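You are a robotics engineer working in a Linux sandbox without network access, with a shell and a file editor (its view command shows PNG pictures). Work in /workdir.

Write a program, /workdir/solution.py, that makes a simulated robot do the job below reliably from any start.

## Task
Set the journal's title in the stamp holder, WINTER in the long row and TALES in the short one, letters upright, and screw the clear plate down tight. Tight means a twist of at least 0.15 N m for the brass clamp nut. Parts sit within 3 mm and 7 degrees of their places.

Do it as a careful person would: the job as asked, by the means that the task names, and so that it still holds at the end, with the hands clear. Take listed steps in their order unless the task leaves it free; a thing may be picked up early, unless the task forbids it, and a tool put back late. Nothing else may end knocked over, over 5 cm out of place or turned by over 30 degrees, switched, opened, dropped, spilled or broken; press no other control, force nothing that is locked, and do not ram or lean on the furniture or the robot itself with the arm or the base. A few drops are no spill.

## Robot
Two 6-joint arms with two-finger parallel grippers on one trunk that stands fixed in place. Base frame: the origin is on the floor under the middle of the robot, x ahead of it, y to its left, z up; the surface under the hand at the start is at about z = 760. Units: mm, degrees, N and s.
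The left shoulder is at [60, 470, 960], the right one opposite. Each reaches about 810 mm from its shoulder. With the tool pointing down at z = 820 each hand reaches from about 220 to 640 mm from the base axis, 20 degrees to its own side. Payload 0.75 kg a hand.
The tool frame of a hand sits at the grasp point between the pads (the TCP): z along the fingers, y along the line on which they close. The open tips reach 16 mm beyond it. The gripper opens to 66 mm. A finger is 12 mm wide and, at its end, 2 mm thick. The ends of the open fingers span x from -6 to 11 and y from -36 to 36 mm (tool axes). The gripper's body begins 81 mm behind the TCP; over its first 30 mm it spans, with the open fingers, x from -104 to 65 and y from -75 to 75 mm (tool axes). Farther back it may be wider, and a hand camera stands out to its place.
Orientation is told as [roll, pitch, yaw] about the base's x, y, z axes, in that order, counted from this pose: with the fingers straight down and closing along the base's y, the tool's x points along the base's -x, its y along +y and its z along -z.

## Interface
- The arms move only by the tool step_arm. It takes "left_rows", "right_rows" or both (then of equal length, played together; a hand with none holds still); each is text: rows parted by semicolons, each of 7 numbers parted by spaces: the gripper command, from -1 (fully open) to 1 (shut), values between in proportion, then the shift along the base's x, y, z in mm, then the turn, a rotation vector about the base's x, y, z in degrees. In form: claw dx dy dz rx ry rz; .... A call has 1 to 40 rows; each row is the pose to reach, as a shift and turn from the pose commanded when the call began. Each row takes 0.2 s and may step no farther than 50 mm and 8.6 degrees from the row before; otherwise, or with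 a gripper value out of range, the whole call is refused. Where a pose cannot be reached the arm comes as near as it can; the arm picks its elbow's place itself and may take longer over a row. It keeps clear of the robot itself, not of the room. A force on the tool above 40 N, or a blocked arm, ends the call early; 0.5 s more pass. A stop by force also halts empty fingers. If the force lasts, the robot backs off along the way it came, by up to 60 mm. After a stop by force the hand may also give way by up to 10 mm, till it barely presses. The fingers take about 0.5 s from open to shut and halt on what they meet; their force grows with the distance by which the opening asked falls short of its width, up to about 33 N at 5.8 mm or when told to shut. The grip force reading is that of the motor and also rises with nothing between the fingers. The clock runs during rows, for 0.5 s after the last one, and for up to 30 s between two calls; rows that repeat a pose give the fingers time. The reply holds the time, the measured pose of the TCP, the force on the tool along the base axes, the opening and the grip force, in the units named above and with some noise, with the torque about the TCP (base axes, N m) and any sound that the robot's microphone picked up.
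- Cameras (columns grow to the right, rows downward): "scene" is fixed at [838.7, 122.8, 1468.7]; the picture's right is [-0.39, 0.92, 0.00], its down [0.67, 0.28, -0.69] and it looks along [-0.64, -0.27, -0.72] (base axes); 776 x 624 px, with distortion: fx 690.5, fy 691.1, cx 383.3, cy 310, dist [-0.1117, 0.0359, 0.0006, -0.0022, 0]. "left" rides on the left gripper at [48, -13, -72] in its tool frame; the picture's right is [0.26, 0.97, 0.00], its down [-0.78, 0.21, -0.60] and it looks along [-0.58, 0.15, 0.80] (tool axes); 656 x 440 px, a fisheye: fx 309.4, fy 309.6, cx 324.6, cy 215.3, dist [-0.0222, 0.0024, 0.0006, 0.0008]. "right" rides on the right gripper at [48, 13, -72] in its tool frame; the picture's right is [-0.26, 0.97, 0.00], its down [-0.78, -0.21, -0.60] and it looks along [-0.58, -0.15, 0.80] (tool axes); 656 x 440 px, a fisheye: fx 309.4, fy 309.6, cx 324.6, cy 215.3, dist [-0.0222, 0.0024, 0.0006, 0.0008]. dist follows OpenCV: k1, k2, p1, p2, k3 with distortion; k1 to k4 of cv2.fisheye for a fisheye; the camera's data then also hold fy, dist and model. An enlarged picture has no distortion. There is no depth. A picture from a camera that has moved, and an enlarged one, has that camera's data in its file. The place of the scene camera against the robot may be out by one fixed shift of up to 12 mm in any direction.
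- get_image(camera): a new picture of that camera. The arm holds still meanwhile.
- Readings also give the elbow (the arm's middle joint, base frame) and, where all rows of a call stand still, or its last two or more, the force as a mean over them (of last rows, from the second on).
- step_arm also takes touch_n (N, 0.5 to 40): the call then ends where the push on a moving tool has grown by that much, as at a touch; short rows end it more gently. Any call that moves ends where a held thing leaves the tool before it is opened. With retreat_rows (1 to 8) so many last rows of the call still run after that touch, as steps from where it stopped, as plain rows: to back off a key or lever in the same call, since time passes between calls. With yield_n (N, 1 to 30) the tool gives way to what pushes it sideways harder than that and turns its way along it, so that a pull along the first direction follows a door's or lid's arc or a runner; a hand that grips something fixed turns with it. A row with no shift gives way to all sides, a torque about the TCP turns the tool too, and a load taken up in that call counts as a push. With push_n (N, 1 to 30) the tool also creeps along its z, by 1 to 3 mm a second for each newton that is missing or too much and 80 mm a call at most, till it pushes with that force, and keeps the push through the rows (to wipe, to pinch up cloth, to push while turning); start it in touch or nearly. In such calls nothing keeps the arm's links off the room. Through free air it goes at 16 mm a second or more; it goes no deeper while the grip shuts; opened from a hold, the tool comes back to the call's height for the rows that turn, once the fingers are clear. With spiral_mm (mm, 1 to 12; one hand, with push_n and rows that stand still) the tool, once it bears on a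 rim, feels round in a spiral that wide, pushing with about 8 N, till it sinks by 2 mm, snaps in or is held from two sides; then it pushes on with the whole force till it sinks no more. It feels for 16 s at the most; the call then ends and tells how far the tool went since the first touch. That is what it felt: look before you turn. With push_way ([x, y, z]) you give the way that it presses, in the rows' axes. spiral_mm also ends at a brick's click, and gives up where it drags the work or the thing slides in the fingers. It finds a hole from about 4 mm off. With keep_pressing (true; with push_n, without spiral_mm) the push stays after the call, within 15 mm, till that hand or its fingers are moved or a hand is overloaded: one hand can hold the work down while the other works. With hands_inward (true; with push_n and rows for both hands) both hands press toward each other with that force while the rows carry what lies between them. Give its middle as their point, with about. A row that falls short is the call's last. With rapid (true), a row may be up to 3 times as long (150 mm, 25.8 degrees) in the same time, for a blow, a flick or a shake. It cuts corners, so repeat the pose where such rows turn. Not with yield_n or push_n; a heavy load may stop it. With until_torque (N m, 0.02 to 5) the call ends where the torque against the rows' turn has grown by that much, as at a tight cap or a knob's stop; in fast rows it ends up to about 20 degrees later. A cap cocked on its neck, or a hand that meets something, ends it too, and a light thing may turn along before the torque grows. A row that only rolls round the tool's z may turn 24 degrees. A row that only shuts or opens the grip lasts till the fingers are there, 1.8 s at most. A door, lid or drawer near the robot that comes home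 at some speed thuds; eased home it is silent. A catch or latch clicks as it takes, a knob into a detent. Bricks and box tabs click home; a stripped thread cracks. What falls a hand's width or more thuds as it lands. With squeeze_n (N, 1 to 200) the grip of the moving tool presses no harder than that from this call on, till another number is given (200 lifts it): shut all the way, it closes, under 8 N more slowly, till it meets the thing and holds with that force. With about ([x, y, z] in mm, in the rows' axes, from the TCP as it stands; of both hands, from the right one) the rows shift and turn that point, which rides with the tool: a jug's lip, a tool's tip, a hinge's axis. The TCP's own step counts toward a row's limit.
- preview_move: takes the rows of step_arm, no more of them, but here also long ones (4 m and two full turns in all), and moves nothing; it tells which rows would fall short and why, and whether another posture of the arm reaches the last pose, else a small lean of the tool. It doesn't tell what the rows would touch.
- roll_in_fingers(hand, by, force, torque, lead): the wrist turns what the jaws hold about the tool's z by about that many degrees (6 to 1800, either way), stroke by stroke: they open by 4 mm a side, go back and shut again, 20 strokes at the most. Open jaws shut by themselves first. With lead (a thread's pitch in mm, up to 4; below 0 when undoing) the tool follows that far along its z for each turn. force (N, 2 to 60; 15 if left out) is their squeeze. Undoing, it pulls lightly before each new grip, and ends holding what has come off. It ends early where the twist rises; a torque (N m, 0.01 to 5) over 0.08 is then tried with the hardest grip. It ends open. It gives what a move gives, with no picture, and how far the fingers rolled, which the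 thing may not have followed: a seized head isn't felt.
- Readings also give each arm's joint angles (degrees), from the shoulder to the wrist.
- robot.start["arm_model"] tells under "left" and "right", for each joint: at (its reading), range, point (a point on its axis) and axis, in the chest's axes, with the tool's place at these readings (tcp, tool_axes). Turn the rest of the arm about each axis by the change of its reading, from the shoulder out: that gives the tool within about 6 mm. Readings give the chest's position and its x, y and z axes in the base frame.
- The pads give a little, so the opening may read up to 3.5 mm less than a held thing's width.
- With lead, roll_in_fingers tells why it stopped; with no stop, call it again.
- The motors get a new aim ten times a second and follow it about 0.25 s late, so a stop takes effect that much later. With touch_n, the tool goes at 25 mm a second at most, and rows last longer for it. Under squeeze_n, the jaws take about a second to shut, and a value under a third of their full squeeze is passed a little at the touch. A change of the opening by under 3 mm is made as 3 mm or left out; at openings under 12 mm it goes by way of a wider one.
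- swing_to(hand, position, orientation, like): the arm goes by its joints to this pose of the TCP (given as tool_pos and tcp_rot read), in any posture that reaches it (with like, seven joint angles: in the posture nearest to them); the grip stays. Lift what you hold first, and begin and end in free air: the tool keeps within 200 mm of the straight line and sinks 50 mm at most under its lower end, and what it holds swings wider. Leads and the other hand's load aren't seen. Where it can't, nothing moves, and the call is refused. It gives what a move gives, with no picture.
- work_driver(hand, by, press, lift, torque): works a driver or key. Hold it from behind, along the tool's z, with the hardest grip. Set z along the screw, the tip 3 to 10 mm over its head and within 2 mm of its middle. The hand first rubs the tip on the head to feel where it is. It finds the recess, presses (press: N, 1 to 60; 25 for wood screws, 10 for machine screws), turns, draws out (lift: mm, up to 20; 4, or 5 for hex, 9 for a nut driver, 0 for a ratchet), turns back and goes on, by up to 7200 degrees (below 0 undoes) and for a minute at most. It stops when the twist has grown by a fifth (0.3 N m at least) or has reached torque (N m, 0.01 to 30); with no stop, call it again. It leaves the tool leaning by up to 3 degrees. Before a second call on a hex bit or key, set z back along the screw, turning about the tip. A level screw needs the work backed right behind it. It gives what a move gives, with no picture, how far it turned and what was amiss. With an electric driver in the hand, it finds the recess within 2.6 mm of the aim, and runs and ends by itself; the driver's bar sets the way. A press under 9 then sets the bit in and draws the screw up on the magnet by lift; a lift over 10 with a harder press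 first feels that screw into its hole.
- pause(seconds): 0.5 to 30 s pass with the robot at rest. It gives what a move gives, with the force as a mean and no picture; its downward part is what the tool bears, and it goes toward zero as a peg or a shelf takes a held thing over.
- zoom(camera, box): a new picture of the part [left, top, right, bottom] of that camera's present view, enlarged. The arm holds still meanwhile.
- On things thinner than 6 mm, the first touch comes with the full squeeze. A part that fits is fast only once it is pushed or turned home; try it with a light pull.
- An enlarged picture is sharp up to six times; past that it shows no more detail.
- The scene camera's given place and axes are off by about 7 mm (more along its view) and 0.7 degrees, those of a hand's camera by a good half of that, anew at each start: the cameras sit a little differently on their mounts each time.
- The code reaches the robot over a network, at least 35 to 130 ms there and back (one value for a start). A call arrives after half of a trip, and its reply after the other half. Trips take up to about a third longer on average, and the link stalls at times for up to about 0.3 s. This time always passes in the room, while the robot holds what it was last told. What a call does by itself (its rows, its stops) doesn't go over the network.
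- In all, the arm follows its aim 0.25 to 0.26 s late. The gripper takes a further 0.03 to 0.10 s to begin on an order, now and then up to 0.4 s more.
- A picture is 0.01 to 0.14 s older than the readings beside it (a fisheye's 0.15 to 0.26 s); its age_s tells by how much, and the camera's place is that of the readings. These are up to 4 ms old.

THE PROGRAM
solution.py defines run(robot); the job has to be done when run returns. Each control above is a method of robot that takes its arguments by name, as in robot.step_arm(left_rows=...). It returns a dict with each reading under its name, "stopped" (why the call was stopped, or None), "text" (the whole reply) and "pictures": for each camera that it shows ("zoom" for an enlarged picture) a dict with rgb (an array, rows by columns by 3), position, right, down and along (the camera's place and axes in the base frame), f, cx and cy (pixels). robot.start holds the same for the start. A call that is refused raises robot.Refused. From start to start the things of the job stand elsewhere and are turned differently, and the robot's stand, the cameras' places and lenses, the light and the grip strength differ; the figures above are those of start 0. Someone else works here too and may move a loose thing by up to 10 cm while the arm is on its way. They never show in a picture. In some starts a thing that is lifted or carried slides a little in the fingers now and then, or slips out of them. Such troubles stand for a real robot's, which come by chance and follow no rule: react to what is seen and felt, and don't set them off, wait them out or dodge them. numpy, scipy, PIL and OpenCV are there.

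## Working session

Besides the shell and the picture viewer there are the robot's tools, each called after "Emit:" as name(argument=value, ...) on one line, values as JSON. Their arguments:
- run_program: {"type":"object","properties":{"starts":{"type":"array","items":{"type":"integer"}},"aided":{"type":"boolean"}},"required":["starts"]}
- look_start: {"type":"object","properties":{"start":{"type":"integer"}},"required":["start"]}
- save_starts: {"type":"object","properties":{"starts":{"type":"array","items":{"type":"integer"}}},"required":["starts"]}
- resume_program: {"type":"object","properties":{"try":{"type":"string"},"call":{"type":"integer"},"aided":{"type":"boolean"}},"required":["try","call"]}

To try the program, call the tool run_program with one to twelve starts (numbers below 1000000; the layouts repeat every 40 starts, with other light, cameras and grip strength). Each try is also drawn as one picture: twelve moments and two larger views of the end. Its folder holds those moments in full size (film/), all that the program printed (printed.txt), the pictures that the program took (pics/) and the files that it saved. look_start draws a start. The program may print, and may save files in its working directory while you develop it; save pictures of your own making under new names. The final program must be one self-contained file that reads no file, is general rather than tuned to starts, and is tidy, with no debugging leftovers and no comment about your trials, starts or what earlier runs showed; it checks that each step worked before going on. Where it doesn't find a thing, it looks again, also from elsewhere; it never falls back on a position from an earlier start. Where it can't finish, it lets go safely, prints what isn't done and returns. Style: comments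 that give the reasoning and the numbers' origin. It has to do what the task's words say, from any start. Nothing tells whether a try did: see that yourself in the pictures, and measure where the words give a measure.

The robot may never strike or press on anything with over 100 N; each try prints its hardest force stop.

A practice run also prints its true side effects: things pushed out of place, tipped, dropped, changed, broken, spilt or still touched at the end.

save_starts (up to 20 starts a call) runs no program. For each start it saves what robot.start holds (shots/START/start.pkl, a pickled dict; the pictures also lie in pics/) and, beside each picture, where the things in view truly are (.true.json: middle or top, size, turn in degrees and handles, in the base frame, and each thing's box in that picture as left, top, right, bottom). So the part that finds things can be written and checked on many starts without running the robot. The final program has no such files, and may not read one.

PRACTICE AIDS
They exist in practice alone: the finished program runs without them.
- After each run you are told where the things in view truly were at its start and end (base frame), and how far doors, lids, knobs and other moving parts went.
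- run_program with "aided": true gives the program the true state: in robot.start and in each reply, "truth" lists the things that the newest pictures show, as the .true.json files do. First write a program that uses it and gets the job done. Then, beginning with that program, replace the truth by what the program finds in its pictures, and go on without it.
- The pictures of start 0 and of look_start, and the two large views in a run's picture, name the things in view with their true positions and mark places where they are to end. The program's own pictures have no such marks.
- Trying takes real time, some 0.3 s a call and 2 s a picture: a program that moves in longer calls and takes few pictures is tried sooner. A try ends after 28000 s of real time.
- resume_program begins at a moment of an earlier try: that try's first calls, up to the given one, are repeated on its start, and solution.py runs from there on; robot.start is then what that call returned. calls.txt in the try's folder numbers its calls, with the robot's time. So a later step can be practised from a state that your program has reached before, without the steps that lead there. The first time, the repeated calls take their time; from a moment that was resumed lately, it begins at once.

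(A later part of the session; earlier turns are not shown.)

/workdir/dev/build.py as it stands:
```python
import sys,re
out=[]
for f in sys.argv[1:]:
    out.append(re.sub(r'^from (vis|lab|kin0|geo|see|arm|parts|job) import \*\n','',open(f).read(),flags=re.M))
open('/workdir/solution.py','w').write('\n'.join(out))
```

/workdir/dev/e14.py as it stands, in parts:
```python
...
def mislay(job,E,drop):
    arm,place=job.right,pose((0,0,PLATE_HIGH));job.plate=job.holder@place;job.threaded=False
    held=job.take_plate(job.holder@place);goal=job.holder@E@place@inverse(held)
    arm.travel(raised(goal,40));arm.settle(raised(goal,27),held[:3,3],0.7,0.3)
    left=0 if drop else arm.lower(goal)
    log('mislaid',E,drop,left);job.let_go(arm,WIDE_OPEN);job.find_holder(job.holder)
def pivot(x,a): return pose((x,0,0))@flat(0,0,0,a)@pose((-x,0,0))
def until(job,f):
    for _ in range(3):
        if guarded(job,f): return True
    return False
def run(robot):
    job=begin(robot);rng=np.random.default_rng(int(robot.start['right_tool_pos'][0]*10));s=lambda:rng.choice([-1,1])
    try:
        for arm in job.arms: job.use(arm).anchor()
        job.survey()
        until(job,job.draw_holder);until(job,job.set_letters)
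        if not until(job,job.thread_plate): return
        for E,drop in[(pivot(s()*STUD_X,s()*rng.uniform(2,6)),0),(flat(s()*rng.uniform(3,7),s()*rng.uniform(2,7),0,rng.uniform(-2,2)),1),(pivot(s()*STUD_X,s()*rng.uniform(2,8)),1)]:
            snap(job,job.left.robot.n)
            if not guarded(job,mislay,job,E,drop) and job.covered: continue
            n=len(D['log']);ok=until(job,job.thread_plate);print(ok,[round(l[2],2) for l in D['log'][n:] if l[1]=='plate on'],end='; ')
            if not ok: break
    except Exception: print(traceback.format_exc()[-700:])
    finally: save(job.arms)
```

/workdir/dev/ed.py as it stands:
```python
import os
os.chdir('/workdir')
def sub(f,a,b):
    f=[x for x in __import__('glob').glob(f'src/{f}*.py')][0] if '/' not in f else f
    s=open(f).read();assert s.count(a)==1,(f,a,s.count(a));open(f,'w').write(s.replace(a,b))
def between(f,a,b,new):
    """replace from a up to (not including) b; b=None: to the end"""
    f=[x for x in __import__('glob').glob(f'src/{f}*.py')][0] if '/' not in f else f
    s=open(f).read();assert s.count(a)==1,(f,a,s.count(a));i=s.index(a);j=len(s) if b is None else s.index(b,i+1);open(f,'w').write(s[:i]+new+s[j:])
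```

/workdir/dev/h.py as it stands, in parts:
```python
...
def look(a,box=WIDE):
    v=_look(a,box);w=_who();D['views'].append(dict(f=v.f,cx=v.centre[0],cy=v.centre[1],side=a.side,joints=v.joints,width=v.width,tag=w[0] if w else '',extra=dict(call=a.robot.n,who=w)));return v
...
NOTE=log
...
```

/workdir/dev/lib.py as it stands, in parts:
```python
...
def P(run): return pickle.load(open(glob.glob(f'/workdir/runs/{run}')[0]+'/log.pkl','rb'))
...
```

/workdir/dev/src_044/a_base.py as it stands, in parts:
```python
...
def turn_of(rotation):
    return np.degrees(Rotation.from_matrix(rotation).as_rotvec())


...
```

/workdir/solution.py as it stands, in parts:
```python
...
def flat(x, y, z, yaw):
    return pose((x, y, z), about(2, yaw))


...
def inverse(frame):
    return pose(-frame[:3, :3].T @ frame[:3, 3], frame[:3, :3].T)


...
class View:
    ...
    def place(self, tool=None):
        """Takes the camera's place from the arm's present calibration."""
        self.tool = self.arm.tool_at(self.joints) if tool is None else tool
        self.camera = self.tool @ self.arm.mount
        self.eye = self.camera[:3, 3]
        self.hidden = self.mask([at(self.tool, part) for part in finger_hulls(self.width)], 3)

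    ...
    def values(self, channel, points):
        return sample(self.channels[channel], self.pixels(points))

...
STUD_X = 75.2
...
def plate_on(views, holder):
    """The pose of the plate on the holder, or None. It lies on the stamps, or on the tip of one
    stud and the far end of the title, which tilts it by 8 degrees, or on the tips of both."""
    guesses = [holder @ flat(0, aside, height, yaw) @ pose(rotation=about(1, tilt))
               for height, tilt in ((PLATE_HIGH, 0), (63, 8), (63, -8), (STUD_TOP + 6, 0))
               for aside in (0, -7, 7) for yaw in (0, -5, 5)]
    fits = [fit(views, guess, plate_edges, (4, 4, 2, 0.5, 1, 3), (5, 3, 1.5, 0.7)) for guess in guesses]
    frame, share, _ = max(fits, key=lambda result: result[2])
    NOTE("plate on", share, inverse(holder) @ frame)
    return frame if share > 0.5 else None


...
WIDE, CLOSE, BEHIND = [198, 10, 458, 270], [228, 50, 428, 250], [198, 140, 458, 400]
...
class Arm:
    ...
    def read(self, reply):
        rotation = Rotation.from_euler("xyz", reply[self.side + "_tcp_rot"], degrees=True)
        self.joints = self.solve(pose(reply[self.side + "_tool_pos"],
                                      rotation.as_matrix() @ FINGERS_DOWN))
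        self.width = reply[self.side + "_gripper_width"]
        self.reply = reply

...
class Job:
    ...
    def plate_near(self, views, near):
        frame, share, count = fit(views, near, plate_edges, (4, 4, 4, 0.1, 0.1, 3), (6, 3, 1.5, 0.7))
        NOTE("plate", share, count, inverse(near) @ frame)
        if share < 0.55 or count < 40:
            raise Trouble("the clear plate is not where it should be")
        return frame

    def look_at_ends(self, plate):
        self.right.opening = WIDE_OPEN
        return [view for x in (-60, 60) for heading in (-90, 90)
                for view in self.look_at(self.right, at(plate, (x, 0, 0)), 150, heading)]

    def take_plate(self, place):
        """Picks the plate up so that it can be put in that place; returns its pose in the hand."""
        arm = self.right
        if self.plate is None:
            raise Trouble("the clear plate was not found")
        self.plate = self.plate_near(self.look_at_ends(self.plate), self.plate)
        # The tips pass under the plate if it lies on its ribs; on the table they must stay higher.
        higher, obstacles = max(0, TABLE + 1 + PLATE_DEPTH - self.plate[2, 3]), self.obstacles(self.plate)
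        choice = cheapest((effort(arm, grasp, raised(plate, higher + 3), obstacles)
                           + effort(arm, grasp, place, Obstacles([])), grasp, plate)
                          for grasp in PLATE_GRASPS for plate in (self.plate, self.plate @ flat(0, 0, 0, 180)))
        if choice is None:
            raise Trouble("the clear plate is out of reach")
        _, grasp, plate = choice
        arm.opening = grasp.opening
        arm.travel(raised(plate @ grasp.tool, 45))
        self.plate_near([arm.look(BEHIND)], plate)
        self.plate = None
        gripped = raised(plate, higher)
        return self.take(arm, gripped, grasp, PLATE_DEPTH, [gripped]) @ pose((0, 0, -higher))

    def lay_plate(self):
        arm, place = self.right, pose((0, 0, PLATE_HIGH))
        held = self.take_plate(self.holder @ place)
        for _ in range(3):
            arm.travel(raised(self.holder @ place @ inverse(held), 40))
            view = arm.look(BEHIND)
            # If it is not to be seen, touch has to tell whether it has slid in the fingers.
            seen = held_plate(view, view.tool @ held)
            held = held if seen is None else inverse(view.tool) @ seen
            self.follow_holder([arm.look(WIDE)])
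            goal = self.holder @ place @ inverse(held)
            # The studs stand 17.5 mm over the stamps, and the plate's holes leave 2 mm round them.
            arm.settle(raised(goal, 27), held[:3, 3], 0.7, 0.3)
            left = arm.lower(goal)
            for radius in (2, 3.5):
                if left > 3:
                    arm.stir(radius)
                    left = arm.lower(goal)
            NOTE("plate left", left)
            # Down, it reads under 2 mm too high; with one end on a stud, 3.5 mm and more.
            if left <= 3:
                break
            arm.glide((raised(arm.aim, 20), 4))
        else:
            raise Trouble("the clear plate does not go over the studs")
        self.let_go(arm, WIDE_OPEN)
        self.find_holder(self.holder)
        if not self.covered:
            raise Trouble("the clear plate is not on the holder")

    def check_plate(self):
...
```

Emit:
run_program(starts=[499,454,473,458,155,162,348,393], aided=true)

```text
start 499: the program ran to its end; ended at 2430 s after 1136 calls; force stops 0; side effects: none; picture: runs/046_start499/film.png
truly, at the start (base frame, mm): letter a stamp middle [416.0, 53.0, 787.0], turned -90.0 degrees; letter e stamp middle [416.0, -15.0, 787.0], turned -90.0 degrees; letter e stamp middle [416.0, -49.0, 787.0], turned -90.0 degrees; letter i stamp middle [487.0, -49.0, 781.0], turned 166.0 degrees; letter l stamp middle [449.0, 55.0, 781.0], turned 105.0 degrees; letter n stamp middle [370.0, -15.0, 787.0], turned -90.0 degrees; letter r stamp middle [324.0, 53.0, 787.0], turned -90.0 degrees; letter s stamp middle [324.0, 19.0, 787.0], turned -90.0 degrees; letter t stamp middle [324.0, -15.0, 787.0], turned -90.0 degrees; letter t stamp middle [472.0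, -18.0, 781.0], turned -86.0 degrees; letter w stamp middle [324.0, -83.0, 787.0], turned -90.0 degrees; clear clamp plate middle [383.0, -477.0, 779.0], turned -88.0 degrees; brass clamp nut middle [316.0, -444.0, 775.0], turned -88.0 degrees; brass clamp nut middle [470.0, -468.0, 767.0], turned -34.0 degrees; letter d stamp middle [416.0, 19.0, 787.0], turned -90.0 degrees; letter o stamp middle [370.0, -49.0, 787.0], turned -90.0 degrees
truly, at the end (base frame, mm): letter a stamp middle [422.0, -223.0, 789.0], turned -90.0 degrees; letter e stamp middle [422.0, -257.0, 789.0], turned -90.0 degrees; letter e stamp middle [457.0, -266.0, 789.0], turned -90.0 degrees; letter i stamp middle [458.0, -214.0, 789.0], turned -90.0 degrees; letter l stamp middle [422.0, -240.0, 789.0], turned -90.0 degrees; letter n stamp middle [458.0, -231.0, 789.0], turned -90.0 degrees; letter r stamp middle [458.0, -283.0, 789.0], turned -90.0 degrees; letter s stamp middle [422.0, -275.0, 789.0], turned -90.0 degrees; letter t stamp middle [458.0, -249.0, 789.0], turned -90.0 degrees; letter t stamp middle [422.0, -205.0, 789.0], turned -90.0 degrees; letter w stamp middle [458.0, -197.0, 789.0], turned -89.0 degrees; clear clamp plate middle [506.0, -236.0, 768.0], turned 91.0 degrees; brass clamp nut middle [470.0, -468.0, 767.0], turned -34.0 degrees; front leaf of the bethlehem card middle [712.0, -389.0, 772.0], turned to -0.0 degrees (shut 0.0, open 180.0); front leaf of the blue best-wishes card middle [740.0, -505.0, 763.0], turned to -0.0 degrees (shut 0.0, open 180.0); front leaf of the birthday card middle [754.0, -492.0, 765.0], turned to -0.0 degrees (shut 0.0, open 180.0)
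truly, parts that move: journal cover turns from 0 (shut) to 192 (open) degrees: -0 at the start, -0 to -0 on the way, -0 at the end; front leaf of the bethlehem card turns from 0 (shut) to 180 (open) degrees: -0 at the start, -0 to -0 on the way, -0 at the end; front leaf of the blue best-wishes card turns from 0 (shut) to 180 (open) degrees: -0 at the start, -0 to -0 on the way, -0 at the end; front leaf of the birthday card turns from 0 (shut) to 180 (open) degrees: -0 at the start, -0 to -0 on the way, -0 at the end; flap of the cream envelope turns from 0 (shut) to 180 (open) degrees: 0.3 at the start, 0.3 to 0.3 on the way, 0.3 at the end; front leaf of the gold-bordered star card turns from 0 (shut) to 180 (open) degrees: -0 at the start, -0 to -0 on the way, -0 at the end
True [np.float64(0.87), np.float64(0.79)]; T the clear plate was not found
T the clear plate is out of reach
T the clear plate is not where it should be
False [];

start 454: the program ran to its end; ended at 2527 s after 1139 calls; force stops 0; side effects: none; picture: runs/046_start454/film.png
truly, at the start (base frame, mm): letter a stamp middle [491.0, -29.0, 781.0], turned 173.0 degrees; letter e stamp middle [414.0, -9.0, 787.0], turned -90.0 degrees; letter e stamp middle [414.0, -43.0, 787.0], turned -90.0 degrees; letter i stamp middle [367.0, 24.0, 787.0], turned -95.0 degrees; letter l stamp middle [451.0, -21.0, 781.0], turned -134.0 degrees; letter n stamp middle [368.0, -9.0, 787.0], turned -90.0 degrees; letter r stamp middle [321.0, 58.0, 787.0], turned -90.0 degrees; letter s stamp middle [321.0, 24.0, 787.0], turned -90.0 degrees; letter t stamp middle [322.0, -10.0, 787.0], turned -90.0 degrees; letter t stamp middle [322.0, -44.0, 787.0], turned -90.0 degrees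; letter w stamp middle [322.0, -77.0, 787.0], turned -90.0 degrees; clear clamp plate middle [392.0, -474.0, 779.0], turned -89.0 degrees; brass clamp nut middle [326.0, -440.0, 775.0], turned -89.0 degrees; brass clamp nut middle [321.0, -531.0, 775.0], turned 61.0 degrees; letter o stamp middle [368.0, -43.0, 787.0], turned -90.0 degrees; letter d stamp middle [413.0, 25.0, 787.0], turned -90.0 degrees
truly, at the end (base frame, mm): letter a stamp middle [422.0, -223.0, 789.0], turned -90.0 degrees; letter e stamp middle [422.0, -257.0, 789.0], turned -90.0 degrees; letter e stamp middle [458.0, -266.0, 789.0], turned -90.0 degrees; letter i stamp middle [458.0, -214.0, 789.0], turned 90.0 degrees; letter l stamp middle [422.0, -240.0, 789.0], turned -90.0 degrees; letter n stamp middle [458.0, -231.0, 789.0], turned -90.0 degrees; letter r stamp middle [458.0, -283.0, 789.0], turned -90.0 degrees; letter s stamp middle [422.0, -274.0, 789.0], turned -90.0 degrees; letter t stamp middle [422.0, -205.0, 789.0], turned -90.0 degrees; letter t stamp middle [458.0, -249.0, 789.0], turned -90.0 degrees; letter w stamp middle [458.0, -197.0, 789.0], turned -89.0 degrees; clear clamp plate middle [511.0, -245.0, 768.0], turned -85.0 degrees; brass clamp nut middle [326.0, -440.0, 775.0], turned -89.0 degrees; brass clamp nut middle [321.0, -531.0, 775.0], turned 61.0 degrees; small parts board middle [364.0, -475.0, 768.0], turned -89.0 degrees; journal cover middle [582.0, -685.0, 799.0], turned to -0.0 degrees (shut 0.0, open 192.0)
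truly, parts that move: journal cover turns from 0 (shut) to 192 (open) degrees: -0 at the start, -0 to -0 on the way, -0 at the end; third journal page turns from 0 (shut) to 178 (open) degrees: -0 at the start, -0 to -0 on the way, -0 at the end; front leaf of the bethlehem card turns from 0 (shut) to 180 (open) degrees: -0 at the start, -0 to -0 on the way, -0 at the end; front leaf of the blue best-wishes card turns from 0 (shut) to 180 (open) degrees: -0 at the start, -0 to -0 on the way, -0 at the end; front leaf of the birthday card turns from 0 (shut) to 180 (open) degrees: -0 at the start, -0 to -0 on the way, -0 at the end
T the clear plate is not where it should be
T the clear plate was not found
T the clear plate was not found
T the clear plate is not where it should be
False [];

start 473: the program ran to its end; ended at 3659 s after 1625 calls; force stops 0; side effects: none; picture: runs/046_start473/film.png
truly, at the start (base frame, mm): letter a stamp middle [416.0, 203.0, 787.0], turned -90.0 degrees; letter e stamp middle [469.0, 132.0, 781.0], turned -101.0 degrees; letter e stamp middle [461.0, 105.0, 781.0], turned 92.0 degrees; letter i stamp middle [370.0, 203.0, 787.0], turned -90.0 degrees; letter l stamp middle [446.0, 211.0, 781.0], turned 71.0 degrees; letter n stamp middle [370.0, 135.0, 787.0], turned -90.0 degrees; letter r stamp middle [324.0, 203.0, 787.0], turned -90.0 degrees; letter s stamp middle [324.0, 169.0, 787.0], turned -90.0 degrees; letter t stamp middle [500.0, 114.0, 781.0], turned -40.0 degrees; letter t stamp middle [324.0, 101.0, 787.0], turned -90.0 degrees; letter w stamp middle [349.0, -19.0, 781.0], turned -24.0 degrees; clear clamp plate middle [393.0, -320.0, 779.0], turned -88.0 degrees; brass clamp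 nut middle [474.0, -328.0, 767.0], turned -157.0 degrees; brass clamp nut middle [309.0, -307.0, 775.0], turned -31.0 degrees; letter d stamp middle [416.0, 169.0, 787.0], turned -90.0 degrees; letter o stamp middle [370.0, 101.0, 787.0], turned -90.0 degrees
truly, at the end (base frame, mm): letter a stamp middle [407.0, -78.0, 789.0], turned -81.0 degrees; letter e stamp middle [449.0, -116.0, 789.0], turned -81.0 degrees; letter e stamp middle [412.0, -112.0, 789.0], turned -82.0 degrees; letter i stamp middle [442.0, -64.0, 789.0], turned -82.0 degrees; letter l stamp middle [409.0, -96.0, 789.0], turned -82.0 degrees; letter n stamp middle [444.0, -82.0, 789.0], turned -81.0 degrees; letter r stamp middle [451.0, -133.0, 789.0], turned -81.0 degrees; letter s stamp middle [414.0, -130.0, 789.0], turned -82.0 degrees; letter t stamp middle [404.0, -62.0, 789.0], turned -81.0 degrees; letter t stamp middle [447.0, -99.0, 789.0], turned -81.0 degrees; letter w stamp middle [439.0, -48.0, 789.0], turned -81.0 degrees; clear clamp plate middle [427.0, -93.0, 813.0], turned -82.0 degrees; brass clamp nut middle [474.0, -328.0, 767.0], turned -157.0 degrees; brass clamp nut middle [309.0, -307.0, 775.0], turned -31.0 degrees; journal cover middle [582.0, -535.0, 799.0], turned to -0.0 degrees (shut 0.0, open 192.0); brown junk journal middle [588.0, -542.0, 779.0], turned -102.0 degrees
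truly, parts that move: journal cover turns from 0 (shut) to 192 (open) degrees: -0 at the start, -0 to -0 on the way, -0 at the end; front leaf of the bethlehem card turns from 0 (shut) to 180 (open) degrees: -0 at the start, -0 to -0 on the way, -0 at the end; front leaf of the blue best-wishes card turns from 0 (shut) to 180 (open) degrees: -0 at the start, -0 to -0 on the way, -0 at the end; front leaf of the birthday card turns from 0 (shut) to 180 (open) degrees: -0 at the start, -0 to -0 on the way, -0 at the end
T the clear plate is not where it should be
True [np.float64(0.62), np.float64(0.61), np.float64(0.65)]; T the clear plate is not where it should be
T the clear plate is not where it should be

start 458: the program ran to its end; ended at 2418 s after 1127 calls; force stops 0; side effects: none; picture: runs/046_start458/film.png
truly, at the start (base frame, mm): letter a stamp middle [476.0, -15.0, 781.0], turned -108.0 degrees; letter e stamp middle [416.0, -15.0, 787.0], turned -90.0 degrees; letter e stamp middle [416.0, -49.0, 787.0], turned -90.0 degrees; letter i stamp middle [449.0, 67.0, 781.0], turned -31.0 degrees; letter l stamp middle [444.0, -43.0, 781.0], turned -177.0 degrees; letter n stamp middle [370.0, 53.0, 787.0], turned 93.0 degrees; letter r stamp middle [324.0, 53.0, 787.0], turned -90.0 degrees; letter s stamp middle [324.0, 19.0, 787.0], turned -90.0 degrees; letter t stamp middle [324.0, -15.0, 787.0], turned -90.0 degrees; letter t stamp middle [324.0, -49.0, 787.0], turned -90.0 degrees; letter w stamp middle [324.0, -83.0, 787.0], turned -90.0 degrees; clear clamp plate middle [386.0, -470.0, 779.0], turned -94.0 degrees; brass clamp nut middle [314.0, -441.0, 775.0], turned 117.0 degrees; brass clamp nut middle [318.0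, -501.0, 775.0], turned -94.0 degrees; stamp holder middle [440.0, -240.0, 793.0], turned -90.0 degrees; letter d stamp middle [416.0, 19.0, 787.0], turned -90.0 degrees
truly, at the end (base frame, mm): letter a stamp middle [422.0, -223.0, 789.0], turned -90.0 degrees; letter e stamp middle [422.0, -257.0, 789.0], turned -90.0 degrees; letter e stamp middle [458.0, -266.0, 789.0], turned -90.0 degrees; letter i stamp middle [458.0, -214.0, 789.0], turned -90.0 degrees; letter l stamp middle [422.0, -240.0, 789.0], turned -90.0 degrees; letter n stamp middle [458.0, -231.0, 789.0], turned -90.0 degrees; letter r stamp middle [458.0, -283.0, 789.0], turned -90.0 degrees; letter s stamp middle [422.0, -275.0, 789.0], turned -90.0 degrees; letter t stamp middle [422.0, -206.0, 789.0], turned -90.0 degrees; letter t stamp middle [458.0, -249.0, 789.0], turned -90.0 degrees; letter w stamp middle [458.0, -197.0, 789.0], turned -90.0 degrees; clear clamp plate middle [359.0, -251.0, 768.0], turned -73.0 degrees; brass clamp nut middle [314.0, -441.0, 775.0], turned 117.0 degrees; brass clamp nut middle [318.0, -501.0, 775.0], turned -94.0 degrees; front leaf of the bethlehem card middle [712.0, -389.0, 772.0], turned to -0.0 degrees (shut 0.0, open 180.0); front leaf of the blue best-wishes card middle [740.0, -506.0, 763.0], turned to -0.0 degrees (shut 0.0, open 180.0)
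truly, parts that move: journal cover turns from 0 (shut) to 192 (open) degrees: -0 at the start, -0 to -0 on the way, -0 at the end; front leaf of the bethlehem card turns from 0 (shut) to 180 (open) degrees: -0 at the start, -0 to -0 on the way, -0 at the end; flap of the cream envelope turns from 0 (shut) to 180 (open) degrees: 0.3 at the start, 0.3 to 0.3 on the way, 0.3 at the end; front leaf of the gold-bordered star card turns from 0 (shut) to 180 (open) degrees: -0 at the start, -0 to -0 on the way, -0 at the end; front leaf of the blue best-wishes card turns from 0 (shut) to 180 (open) degrees: -0 at the start, -0 to -0 on the way, -0 at the end; front leaf of the birthday card turns from 0 (shut) to 180 (open) degrees: -0 at the start, -0 to -0 on the way, -0 at the end
True [np.float64(0.66), np.float64(0.64)]; T the clear plate was not found
T the clear plate is out of reach
T the clear plate is out of reach
False [];

start 155: the program ran to its end; ended at 2412 s after 1129 calls; force stops 0; side effects: none; picture: runs/046_start155/film.png
truly, at the start (base frame, mm): letter a stamp middle [392.0, 105.0, 787.0], turned -91.0 degrees; letter e stamp middle [392.0, 37.0, 787.0], turned -91.0 degrees; letter e stamp middle [392.0, 3.0, 787.0], turned -91.0 degrees; letter i stamp middle [346.0, 105.0, 787.0], turned -91.0 degrees; letter l stamp middle [450.0, 49.0, 767.0], turned -80.0 degrees; letter n stamp middle [498.0, 9.0, 781.0], turned -92.0 degrees; letter r stamp middle [300.0, 106.0, 787.0], turned -91.0 degrees; letter s stamp middle [300.0, 72.0, 787.0], turned -91.0 degrees; letter t stamp middle [300.0, 38.0, 787.0], turned -91.0 degrees; letter t stamp middle [300.0, 4.0, 787.0], turned -91.0 degrees; letter w stamp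 middle [308.0, -61.0, 781.0], turned -92.0 degrees; clear clamp plate middle [388.0, -425.0, 779.0], turned -90.0 degrees; brass clamp nut middle [465.0, -484.0, 767.0], turned -100.0 degrees; brass clamp nut middle [318.0, -442.0, 775.0], turned 78.0 degrees; letter d stamp middle [392.0, 71.0, 787.0], turned -91.0 degrees; letter o stamp middle [346.0, 3.0, 787.0], turned -91.0 degrees
truly, at the end (base frame, mm): letter a stamp middle [422.0, -173.0, 789.0], turned -91.0 degrees; letter e stamp middle [422.0, -207.0, 789.0], turned -90.0 degrees; letter e stamp middle [458.0, -216.0, 789.0], turned -90.0 degrees; letter i stamp middle [458.0, -164.0, 789.0], turned -90.0 degrees; letter l stamp middle [422.0, -190.0, 789.0], turned -90.0 degrees; letter n stamp middle [458.0, -181.0, 789.0], turned -90.0 degrees; letter r stamp middle [458.0, -233.0, 789.0], turned -90.0 degrees; letter s stamp middle [422.0, -224.0, 789.0], turned -90.0 degrees; letter t stamp middle [422.0, -156.0, 789.0], turned -90.0 degrees; letter t stamp middle [458.0, -199.0, 789.0], turned -90.0 degrees; letter w stamp middle [458.0, -147.0, 789.0], turned -90.0 degrees; clear clamp plate middle [377.0, -196.0, 768.0], turned 90.0 degrees; brass clamp nut middle [465.0, -484.0, 767.0], turned -100.0 degrees; brass clamp nut middle [318.0, -442.0, 775.0], turned 78.0 degrees; front leaf of the blue best-wishes card middle [740.0, -455.0, 763.0], turned to -0.0 degrees (shut 0.0, open 180.0); front leaf of the birthday card middle [754.0, -442.0, 765.0], turned to -0.0 degrees (shut 0.0, open 180.0)
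truly, parts that move: journal cover turns from 0 (shut) to 192 (open) degrees: -0 at the start, -0 to -0 on the way, -0 at the end; front leaf of the bethlehem card turns from 0 (shut) to 180 (open) degrees: -0 at the start, -0 to -0 on the way, -0 at the end; front leaf of the blue best-wishes card turns from 0 (shut) to 180 (open) degrees: -0 at the start, -0 to -0 on the way, -0 at the end; front leaf of the birthday card turns from 0 (shut) to 180 (open) degrees: -0 at the start, -0 to -0 on the way, -0 at the end
True [np.float64(0.7), np.float64(0.71)]; T the clear plate was not found
T the clear plate was not found
T the clear plate was not found
False [];

start 162: the program ran to its end; ended at 2534 s after 1189 calls; force stops 0; side effects: none; picture: runs/046_start162/film.png
truly, at the start (base frame, mm): letter a stamp middle [412.0, 162.0, 787.0], turned -85.0 degrees; letter e stamp middle [417.0, 94.0, 787.0], turned -85.0 degrees; letter e stamp middle [420.0, 60.0, 787.0], turned -85.0 degrees; letter i stamp middle [366.0, 158.0, 787.0], turned -85.0 degrees; letter l stamp middle [475.0, 52.0, 781.0], turned -162.0 degrees; letter n stamp middle [372.0, 91.0, 787.0], turned -85.0 degrees; letter r stamp middle [320.0, 155.0, 787.0], turned -85.0 degrees; letter s stamp middle [323.0, 121.0, 787.0], turned -85.0 degrees; letter t stamp middle [326.0, 87.0, 787.0], turned -85.0 degrees; letter t stamp middle [328.0, 53.0, 787.0], turned -85.0 degrees; letter w stamp middle [318.0, -12.0, 781.0], turned 8.0 degrees; clear clamp plate middle [387.0, -356.0, 779.0], turned -88.0 degrees; brass clamp nut middle [460.0, -359.0, 767.0], turned -91.0 degrees; brass clamp nut middle [317.0, -443.0, 775.0], turned 80.0 degrees; letter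 d stamp middle [415.0, 128.0, 787.0], turned -85.0 degrees; letter o stamp middle [374.0, 57.0, 787.0], turned -85.0 degrees
truly, at the end (base frame, mm): letter a stamp middle [422.0, -123.0, 789.0], turned -90.0 degrees; letter e stamp middle [422.0, -157.0, 789.0], turned -90.0 degrees; letter e stamp middle [458.0, -166.0, 789.0], turned -90.0 degrees; letter i stamp middle [458.0, -114.0, 789.0], turned -90.0 degrees; letter l stamp middle [422.0, -140.0, 789.0], turned -91.0 degrees; letter n stamp middle [458.0, -131.0, 789.0], turned -90.0 degrees; letter r stamp middle [458.0, -183.0, 789.0], turned -90.0 degrees; letter s stamp middle [422.0, -174.0, 789.0], turned -90.0 degrees; letter t stamp middle [422.0, -106.0, 789.0], turned -90.0 degrees; letter t stamp middle [458.0, -148.0, 789.0], turned -90.0 degrees; letter w stamp middle [458.0, -97.0, 789.0], turned -90.0 degrees; clear clamp plate middle [443.0, -141.0, 819.0], turned -93.0 degrees; brass clamp nut middle [460.0, -359.0, 767.0], turned -91.0 degrees; brass clamp nut middle [317.0, -443.0, 775.0], turned 80.0 degrees; front leaf of the blue best-wishes card middle [740.0, -406.0, 763.0], turned to -0.0 degrees (shut 0.0, open 180.0); front leaf of the birthday card middle [754.0, -393.0, 765.0], turned to -0.0 degrees (shut 0.0, open 180.0)
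truly, parts that move: journal cover turns from 0 (shut) to 192 (open) degrees: -0 at the start, -0 to -0 on the way, -0 at the end; third journal page turns from 0 (shut) to 178 (open) degrees: -0 at the start, -0 to -0 on the way, -0 at the end; front leaf of the bethlehem card turns from 0 (shut) to 180 (open) degrees: -0 at the start, -0 to -0 on the way, -0 at the end; front leaf of the blue best-wishes card turns from 0 (shut) to 180 (open) degrees: -0 at the start, -0 to -0 on the way, -0 at the end; front leaf of the birthday card turns from 0 (shut) to 180 (open) degrees: -0 at the start, -0 to -0 on the way, -0 at the end; front leaf of the gold-bordered star card turns from 0 (shut) to 180 (open) degrees: -0 at the start, -0 to -0 on the way, -0 at the end
T the clear plate is not where it should be
T the clear plate is not where it should be
T the clear plate is not where it should be
False [np.float64(0.58), np.float64(0.63), np.float64(0.62)];

start 348: the program ran to its end; ended at 2983 s after 1389 calls; force stops 0; side effects: none; picture: runs/046_start348/film.png
truly, at the start (base frame, mm): letter a stamp middle [516.0, 153.0, 787.0], turned -90.0 degrees; letter e stamp middle [547.0, 152.0, 781.0], turned 3.0 degrees; letter e stamp middle [594.0, 59.0, 781.0], turned -58.0 degrees; letter i stamp middle [470.0, 153.0, 787.0], turned -90.0 degrees; letter l stamp middle [470.0, 119.0, 787.0], turned -90.0 degrees; letter n stamp middle [556.0, 65.0, 781.0], turned 66.0 degrees; letter r stamp middle [424.0, 153.0, 787.0], turned -90.0 degrees; letter s stamp middle [424.0, 119.0, 787.0], turned -90.0 degrees; letter t stamp middle [424.0, 85.0, 787.0], turned -90.0 degrees; letter t stamp middle [424.0, 51.0, 787.0], turned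 -90.0 degrees; letter w stamp middle [424.0, 17.0, 787.0], turned -90.0 degrees; clear clamp plate middle [472.0, -368.0, 779.0], turned -90.0 degrees; brass clamp nut middle [404.0, -451.0, 775.0], turned 137.0 degrees; brass clamp nut middle [547.0, -408.0, 767.0], turned 116.0 degrees; stamp holder middle [540.0, -140.0, 793.0], turned -90.0 degrees; small parts board middle [444.0, -368.0, 768.0], turned -90.0 degrees
truly, at the end (base frame, mm): letter a stamp middle [492.0, -140.0, 789.0], turned -72.0 degrees; letter e stamp middle [503.0, -173.0, 789.0], turned -72.0 degrees; letter e stamp middle [540.0, -170.0, 789.0], turned -72.0 degrees; letter i stamp middle [524.0, -121.0, 789.0], turned -72.0 degrees; letter l stamp middle [498.0, -156.0, 789.0], turned -72.0 degrees; letter n stamp middle [529.0, -137.0, 789.0], turned -72.0 degrees; letter r stamp middle [545.0, -187.0, 789.0], turned -72.0 degrees; letter s stamp middle [508.0, -190.0, 789.0], turned -72.0 degrees; letter t stamp middle [534.0, -154.0, 789.0], turned -72.0 degrees; letter t stamp middle [487.0, -124.0, 789.0], turned -72.0 degrees; letter w stamp middle [518.0, -104.0, 789.0], turned -71.0 degrees; clear clamp plate middle [514.0, -151.0, 813.0], turned 108.0 degrees; brass clamp nut middle [404.0, -451.0, 775.0], turned 137.0 degrees; brass clamp nut middle [547.0, -408.0, 767.0], turned 116.0 degrees; small parts board middle [444.0, -368.0, 768.0], turned -90.0 degrees; journal cover middle [682.0, -585.0, 799.0], turned to -0.0 degrees (shut 0.0, open 192.0)
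truly, parts that move: journal cover turns from 0 (shut) to 192 (open) degrees: -0 at the start, -0 to -0 on the way, -0 at the end
T the clear plate is not where it should be
T the clear plate is not where it should be
T the clear plate is not where it should be

start 393: the program ran to its end; ended at 3654 s after 1645 calls; force stops 0; side effects: none; picture: runs/046_start393/film.png
truly, at the start (base frame, mm): letter a stamp middle [416.0, 203.0, 787.0], turned -90.0 degrees; letter e stamp middle [469.0, 132.0, 781.0], turned -101.0 degrees; letter e stamp middle [461.0, 105.0, 781.0], turned 92.0 degrees; letter i stamp middle [370.0, 203.0, 787.0], turned -90.0 degrees; letter l stamp middle [446.0, 211.0, 781.0], turned 71.0 degrees; letter n stamp middle [370.0, 135.0, 787.0], turned -90.0 degrees; letter r stamp middle [324.0, 203.0, 787.0], turned -90.0 degrees; letter s stamp middle [324.0, 169.0, 787.0], turned -90.0 degrees; letter t stamp middle [500.0, 114.0, 781.0], turned -40.0 degrees; letter t stamp middle [324.0, 101.0, 787.0], turned -90.0 degrees; letter w stamp middle [349.0, -19.0, 781.0], turned -24.0 degrees; clear clamp plate middle [393.0, -320.0, 779.0], turned -88.0 degrees; brass clamp nut middle [474.0, -328.0, 767.0], turned -157.0 degrees; brass clamp nut middle [309.0, -307.0, 775.0], turned -31.0 degrees; letter d stamp middle [416.0, 169.0, 787.0], turned -90.0 degrees; letter o stamp middle [370.0, 101.0, 787.0], turned -90.0 degrees
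truly, at the end (base frame, mm): letter a stamp middle [409.0, -81.0, 789.0], turned -82.0 degrees; letter e stamp middle [450.0, -118.0, 789.0], turned -82.0 degrees; letter e stamp middle [413.0, -115.0, 789.0], turned -82.0 degrees; letter i stamp middle [443.0, -67.0, 789.0], turned -82.0 degrees; letter l stamp middle [411.0, -98.0, 789.0], turned -82.0 degrees; letter n stamp middle [446.0, -84.0, 789.0], turned -82.0 degrees; letter r stamp middle [453.0, -135.0, 789.0], turned -82.0 degrees; letter s stamp middle [415.0, -132.0, 789.0], turned -82.0 degrees; letter t stamp middle [406.0, -63.0, 789.0], turned -82.0 degrees; letter t stamp middle [448.0, -101.0, 789.0], turned -82.0 degrees; letter w stamp middle [441.0, -50.0, 789.0], turned -82.0 degrees; clear clamp plate middle [509.0, -84.0, 763.0], turned -83.0 degrees; brass clamp nut middle [474.0, -328.0, 767.0], turned -157.0 degrees; brass clamp nut middle [309.0, -307.0, 775.0], turned -31.0 degrees; journal cover middle [582.0, -535.0, 799.0], turned to -0.0 degrees (shut 0.0, open 192.0); brown junk journal middle [588.0, -542.0, 779.0], turned -102.0 degrees
truly, parts that move: journal cover turns from 0 (shut) to 192 (open) degrees: -0 at the start, -0 to -0 on the way, -0 at the end; front leaf of the bethlehem card turns from 0 (shut) to 180 (open) degrees: -0 at the start, -0 to -0 on the way, -0 at the end; front leaf of the blue best-wishes card turns from 0 (shut) to 180 (open) degrees: -0 at the start, -0 to -0 on the way, -0 at the end; front leaf of the birthday card turns from 0 (shut) to 180 (open) degrees: -0 at the start, -0 to -0 on the way, -0 at the end; front leaf of the gold-bordered star card turns from 0 (shut) to 180 (open) degrees: -0 at the start, -0 to -0 on the way,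 -0 at the end
T no stamp was found, or could be reached, for I
T the clear plate is not where it should be
T the clear plate was not found
T the clear plate was not found
T the clear plate is out of reach
False [];
```

```bash
cd /workdir/dev; cat > t_p4.py <<'E'
from lib import *
def tr(D,call):
    for c in reversed(D['calls']):
        if c[0]<=call and c[4]:
            T={t['name']:t for t in c[4]}
            if 'clear clamp plate' in T: p=T['clear clamp plate'];return f"true {p['centre']} y{p['yaw']} t{p['tilt']}"
def f(T): return f"{T[:3,3].round(1).tolist()} {turn_of(T[:3,:3]).round(1).tolist()}"
for r in sys.argv[1:]:
    D=P(r);print(r)
    for l in D['log']:
        if l[1]=='plate': print(' ',l[0],'near sh%.2f n%d'%l[2:4],f(l[4]))
        if l[1]=='plate on': print(' ',l[0],'ON sh%.2f'%l[2],f(l[3]),tr(D,l[0]))
        if l[1]=='plate left': print(' ',l[0],'left %.1f'%l[2],'stirs',sum(1 for c in D['calls'] if 'stir' in c[5] and l[0]-25<c[0]<=l[0]))
        if l[1]=='mislaid': print(' ',l[0],'MISLAID',l[3],'left %.1f'%l[4],tr(D,l[0]+14))
        if l[1]=='trouble': print(' ',l[0],'T',l[2][10:40])
E
python3 t_p4.py 046_start{499,454,473,458,155,162,348,393} | cut -c1-130
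```

```text
046_start499
  518 near sh1.00 n543 [-0.1, 0.1, 0.1] [-0.0, 0.1, 0.3]
  521 near sh1.00 n115 [0.6, -0.2, 0.3] [-0.0, -0.0, -0.1]
  545 left -0.3 stirs 0
  569 ON sh0.77 [0.3, -1.1, 54.8] [0.1, -0.0, 0.0] true [439.0, -240.0, 813.0] y90.0 t0
  581 near sh0.76 n411 [0.5, -1.0, -1.1] [0.0, -0.0, 0.1]
  585 near sh0.79 n90 [0.8, 0.0, -0.7] [-0.0, 0.0, -0.1]
  603 MISLAID 0 left 6.6 true [435.0, -241.0, 819.0] y-86.0 t8
  627 ON sh0.87 [1.2, -5.4, 60.4] [0.7, 7.5, 3.7] true [435.0, -241.0, 819.0] y-86.0 t8
  639 near sh0.81 n452 [-0.2, -0.1, -0.4] [0.0, 0.0, 0.0]
  643 near sh0.81 n98 [1.3, -0.1, 0.3] [0.0, 0.0, 0.0]
  668 left 0.5 stirs 0
  692 ON sh0.79 [-0.4, -0.3, 54.9] [0.2, -0.4, 0.0] true [440.0, -240.0, 813.0] y-90.0 t0
  704 near sh0.67 n365 [-0.3, -0.2, -1.9] [-0.0, 0.0, 0.1]
  708 near sh0.93 n105 [0.2, 0.1, 0.2] [-0.0, 0.0, -0.1]
  724 MISLAID 1 left 0.0 true [506.0, -236.0, 768.0] y91.0 t9
  736 T plate was not found
  873 near sh0.66 n359 [-0.5, 0.9, 0.3] [0.0, 0.0, 0.2]
  873 T plate is out of reach
  1002 near sh0.55 n298 [-0.1, 0.5, 0.4] [0.0, -0.0, -0.0]
  1002 T plate is not where it should b
046_start454
  525 near sh0.61 n335 [0.6, 0.1, -2.2] [-0.0, -0.1, -0.2]
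  528 near sh0.96 n107 [0.9, 0.6, 0.4] [0.0, -0.0, -0.2]
  552 left -0.4 stirs 0
  576 ON sh0.58 [1.3, -0.5, 54.7] [-0.1, 0.1, 0.1] true [440.0, -241.0, 813.0] y90.0 t0
  588 near sh0.54 n293 [1.4, -0.5, -1.3] [0.0, 0.0, 0.1]
  588 T plate is not where it should b
  733 near sh0.65 n355 [1.4, -0.6, -1.6] [0.0, -0.0, 0.2]
  737 near sh0.84 n94 [-3.0, -0.0, 4.5] [-0.0, -0.0, -0.2]
  751 MISLAID 1 left 0.0 true [511.0, -245.0, 768.0] y-85.0 t8
  762 T plate was not found
  875 T plate was not found
  1025 near sh0.51 n283 [0.7, 1.4, -3.7] [0.0, -0.0, -0.0]
  1025 T plate is not where it should b
046_start473
  960 near sh0.79 n431 [-0.1, 0.3, -1.0] [-0.0, -0.1, -0.3]
  963 near sh0.99 n124 [0.9, -0.3, -0.1] [-0.0, -0.0, 0.2]
  988 left 1.1 stirs 0
  1014 ON sh0.77 [0.3, -0.6, 54.5] [0.1, 0.0, 0.2] true [427.0, -93.0, 813.0] y99.0 t0
  1029 near sh0.82 n453 [0.4, -0.5, -1.8] [-0.0, -0.0, 0.1]
  1032 near sh0.85 n102 [-4.3, -0.5, 5.0] [0.0, 0.0, -0.2]
  1054 MISLAID 0 left 3.4 true [421.0, -93.0, 819.0] y-87.0 t8
  1080 ON sh0.62 [-1.9, -6.3, 60.2] [0.7, -7.1, -5.3] true [421.0, -93.0, 819.0] y-87.0 t8
  1095 near sh0.70 n386 [0.1, -0.2, -0.7] [0.0, -0.0, 0.1]
  1098 near sh0.45 n59 [3.0, 0.1, 1.2] [0.0, -0.0, -0.1]
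  1098 T plate is not where it should b
  1234 ON sh0.61 [-1.6, -6.5, 59.3] [-0.2, -6.2, -5.4] true [421.0, -93.0, 819.0] y-87.0 t8
  1248 near sh0.60 n335 [-0.1, -0.1, -0.2] [0.0, -0.0, 0.3]
  1251 near sh0.76 n91 [2.1, 0.2, 0.9] [0.0, -0.0, -0.4]
  1274 left 1.4 stirs 0
  1300 ON sh0.65 [0.7, -0.4, 55.3] [-0.0, 0.1, 0.1] true [427.0, -93.0, 813.0] y-82.0 t0
  1315 near sh0.59 n323 [0.4, -0.4, -0.2] [-0.0, -0.0, 0.2]
  1318 near sh0.49 n59 [-2.3, -0.4, 0.6] [0.0, 0.0, 0.8]
  1318 T plate is not where it should b
  1454 near sh0.77 n430 [0.4, -0.6, -1.7] [0.0, 0.0, -0.0]
  1457 near sh0.49 n60 [-1.6, -0.5, 1.8] [-0.0, 0.0, 0.8]
  1457 T plate is not where it should b
046_start458
  510 near sh1.00 n543 [-0.2, 0.2, -2.9] [-0.0, -0.0, -0.0]
  513 near sh1.00 n117 [0.3, -0.2, -0.0] [-0.0, 0.0, -0.1]
  535 left 0.3 stirs 0
  559 ON sh0.85 [0.1, -0.4, 55.0] [0.1, 0.2, -0.0] true [440.0, -240.0, 813.0] y90.0 t0
  571 near sh0.65 n355 [-0.1, -0.3, -0.5] [-0.0, -0.0, 0.1]
  575 near sh0.84 n96 [-2.5, -0.2, 1.4] [0.0, 0.0, -0.2]
  593 MISLAID 0 left 7.1 true [444.0, -241.0, 819.0] y-93.0 t8
  617 ON sh0.66 [1.1, 3.6, 61.1] [0.7, 7.4, -3.3] true [444.0, -241.0, 819.0] y-93.0 t8
  629 near sh0.57 n312 [-0.2, -0.0, 0.3] [-0.0, -0.0, 0.2]
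  633 near sh0.70 n86 [1.4, 0.3, -0.4] [0.0, 0.0, -0.1]
  654 left 0.1 stirs 0
  678 ON sh0.64 [0.2, 0.5, 57.4] [0.1, 0.8, -0.1] true [440.0, -239.0, 813.0] y-90.0 t0
  690 near sh0.64 n346 [-0.4, 0.1, -0.7] [0.0, 0.0, -0.1]
  694 near sh0.75 n86 [-2.5, 0.1, 2.3] [-0.0, 0.0, -0.2]
  704 MISLAID 1 left 0.0 true [359.0, -251.0, 768.0] y-73.0 t5
  716 T plate was not found
  864 near sh0.66 n373 [-0.2, -0.1, 0.7] [-0.0, 0.0, 0.1]
  864 T plate is out of reach
  1004 near sh0.67 n376 [-0.4, 0.5, -0.0] [-0.0, 0.0, -0.4]
  1004 T plate is out of reach
046_start155
  582 near sh0.91 n501 [0.5, -0.4, -3.0] [-0.0, 0.0, 0.1]
  585 near sh0.98 n112 [-0.0, 0.1, -0.3] [0.0, 0.0, -0.1]
  609 left 0.6 stirs 0
  633 ON sh0.76 [-0.9, -0.1, 54.7] [0.0, 0.1, 0.2] true [440.0, -189.0, 813.0] y90.0 t0
  645 near sh0.80 n441 [-0.8, 0.1, -1.0] [-0.0, 0.0, 0.2]
  649 near sh0.80 n90 [-3.4, -0.3, 3.8] [-0.0, 0.0, -0.3]
  669 MISLAID 0 left 4.3 true [433.0, -189.0, 819.0] y-95.0 t8
  693 ON sh0.70 [-1.5, -6.5, 59.7] [-0.2, -7.6, -5.2] true [433.0, -189.0, 819.0] y-95.0 t8
  705 near sh0.72 n394 [0.2, -0.1, 0.4] [0.0, -0.0, 0.1]
  709 near sh0.57 n68 [0.2, -0.1, 0.4] [-0.0, 0.0, -0.3]
  730 left 0.3 stirs 0
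  754 ON sh0.71 [-0.4, 0.2, 54.9] [-0.1, -0.0, 0.3] true [440.0, -190.0, 813.0] y90.0 t0
  766 near sh0.73 n396 [-0.5, 0.2, -1.8] [-0.0, -0.0, 0.4]
  770 near sh0.68 n76 [-3.3, -0.2, 4.0] [-0.0, -0.0, -0.3]
  781 MISLAID 1 left 0.0 true [377.0, -196.0, 768.0] y90.0 t10
  793 T plate was not found
  904 T plate was not found
  1017 T plate was not found
046_start162
  659 near sh0.66 n356 [0.6, 0.4, 0.5] [0.0, -0.1, 0.2]
  662 near sh1.00 n116 [0.1, 0.1, -1.1] [0.0, 0.0, 0.1]
  685 left 0.9 stirs 0
  709 ON sh0.51 [0.1, -0.0, 55.9] [-0.1, 1.5, -0.2] true [440.0, -139.0, 813.0] y90.0 t0
  721 near sh0.66 n358 [-0.8, -0.2, -0.8] [0.0, 0.0, 0.2]
  725 near sh0.97 n111 [-0.6, 0.1, 0.2] [-0.0, 0.0, -0.1]
  745 MISLAID 0 left 5.5 true [443.0, -141.0, 819.0] y-93.0 t8
  769 ON sh0.58 [1.1, 3.4, 62.0] [0.8, 8.4, -2.9] true [443.0, -141.0, 819.0] y-93.0 t8
  781 near sh0.47 n260 [0.8, 0.1, -0.4] [0.0, -0.0, 0.0]
  781 T plate is not where it should b
  905 ON sh0.63 [1.7, 3.5, 60.6] [0.3, 7.8, -2.8] true [443.0, -141.0, 819.0] y-93.0 t8
  917 near sh0.41 n223 [-0.1, -0.0, -0.6] [0.0, 0.0, -0.2]
  917 T plate is not where it should b
  1064 ON sh0.62 [0.9, 3.5, 61.8] [0.4, 7.3, -3.0] true [443.0, -141.0, 819.0] y-93.0 t8
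  1077 near sh0.36 n196 [-0.2, 0.3, 0.4] [-0.0, 0.0, -0.5]
  1077 T plate is not where it should b
046_start348
  920 near sh0.93 n509 [0.3, 0.1, -0.6] [0.0, 0.0, 0.0]
  924 near sh1.00 n124 [0.0, -0.2, 0.5] [-0.0, 0.0, -0.0]
  945 left 1.0 stirs 0
  972 ON sh0.74 [-0.1, -0.6, 53.8] [0.2, -0.3, 0.2] true [514.0, -151.0, 813.0] y108.0 t0
  987 near sh0.60 n345 [0.0, -0.5, -2.7] [-0.0, 0.0, 0.2]
  990 near sh0.25 n31 [0.0, -0.9, 4.8] [-0.0, 0.0, 1.8]
  990 T plate is not where it should b
  1128 near sh0.72 n414 [-0.0, -0.4, -1.4] [-0.0, 0.0, -0.0]
  1131 near sh0.33 n39 [-3.2, -1.2, 3.5] [-0.0, 0.0, 1.6]
  1131 T plate is not where it should b
  1269 near sh0.76 n439 [-0.2, -0.3, -1.6] [0.0, 0.0, 0.1]
  1272 near sh0.29 n34 [-4.1, -1.5, 4.0] [0.0, 0.0, 1.7]
  1272 T plate is not where it should b
046_start393
  778 T as found, or could be reached,
  999 near sh0.95 n514 [-0.3, 0.1, -0.5] [-0.0, -0.0, -0.1]
  1002 near sh1.00 n112 [0.1, 0.1, 0.2] [-0.0, 0.0, 0.1]
  1025 left -0.7 stirs 0
  1051 ON sh0.59 [-0.3, 0.2, 58.7] [0.1, -1.9, -0.1] true [429.0, -94.0, 813.0] y98.0 t0
  1066 near sh0.54 n299 [-0.1, 0.2, 0.0] [0.0, -0.0, -0.1]
  1066 T plate is not where it should b
  1204 near sh0.81 n445 [-0.8, 0.1, -1.0] [-0.0, -0.0, -0.2]
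  1207 near sh0.86 n95 [-1.0, -0.1, 0.8] [-0.0, 0.0, -0.1]
  1219 MISLAID 1 left 0.0 true [509.0, -84.0, 763.0] y-83.0 t0
  1230 T plate was not found
  1378 T plate was not found
  1520 near sh1.00 n528 [-0.4, -0.1, 1.0] [0.0, -0.0, -0.1]
  1520 T plate is out of reach
```

```bash
cd /workdir/dev; cat > x.py <<'E'
from ed import *
sub('f','''        self.plate = self.plate_near(self.look_at_ends(self.plate), self.plate)
''','''        # On the holder it has just been measured, and a stud keeps it in its place.
        if not self.covered:
            self.plate = self.plate_near(self.look_at_ends(self.plate), self.plate)
''')
sub('f','''        self.plate_near([arm.look(BEHIND)], plate)
''','''        if not self.covered:
            self.plate_near([arm.look(BEHIND)], plate)
''')
sub('f','''with one end on a stud, 3.5 mm and more.''','''with one end on a stud, 3.4 to 7 mm.''')
sub('c3','''    NOTE("plate on", share, inverse(holder) @ frame)
    return frame if share > 0.5 else None''','''    NOTE("plate on", share, inverse(holder) @ frame)
    return frame if share > 0.4 else None''')
s=open('dev/e14.py').read()
s=s.replace("(flat(s()*rng.uniform(3,7),s()*rng.uniform(2,7),0,rng.uniform(-2,2)),1),(pivot(s()*STUD_X,s()*rng.uniform(2,8)),1)]","(pivot(s()*STUD_X,s()*rng.uniform(1.5,3)),0),(pivot(s()*STUD_X,s()*rng.uniform(5,9)),0)]")
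s=s.replace("[round(l[2],2) for","[round(float(l[2]),2) for")
s=s.replace("            if not ok: break\n","            if not ok: return\n        print(until(job,job.clamp),np.array(list(job.twists.values())))\n")
s=s.replace("job.plate=job.holder@place;job.threaded=False","job.plate=job.holder@place;job.threaded=False")
open('dev/e15.py','w').write(s)
E
python3 x.py; python3 build.py ../src/*.py h.py e15.py; cd ..; tail -12 solution.py
```

```text
        for arm in job.arms: job.use(arm).anchor()
        job.survey()
        until(job,job.draw_holder);until(job,job.set_letters)
        if not until(job,job.thread_plate): return
        for E,drop in[(pivot(s()*STUD_X,s()*rng.uniform(2,6)),0),(pivot(s()*STUD_X,s()*rng.uniform(1.5,3)),0),(pivot(s()*STUD_X,s()*rng.uniform(5,9)),0)]:
            snap(job,job.left.robot.n)
            if not guarded(job,mislay,job,E,drop) and job.covered: continue
            n=len(D['log']);ok=until(job,job.thread_plate);print(ok,[round(float(l[2]),2) for l in D['log'][n:] if l[1]=='plate on'],end='; ')
            if not ok: return
        print(until(job,job.clamp),np.array(list(job.twists.values())))
    except Exception: print(traceback.format_exc()[-700:])
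    finally: save(job.arms)
```

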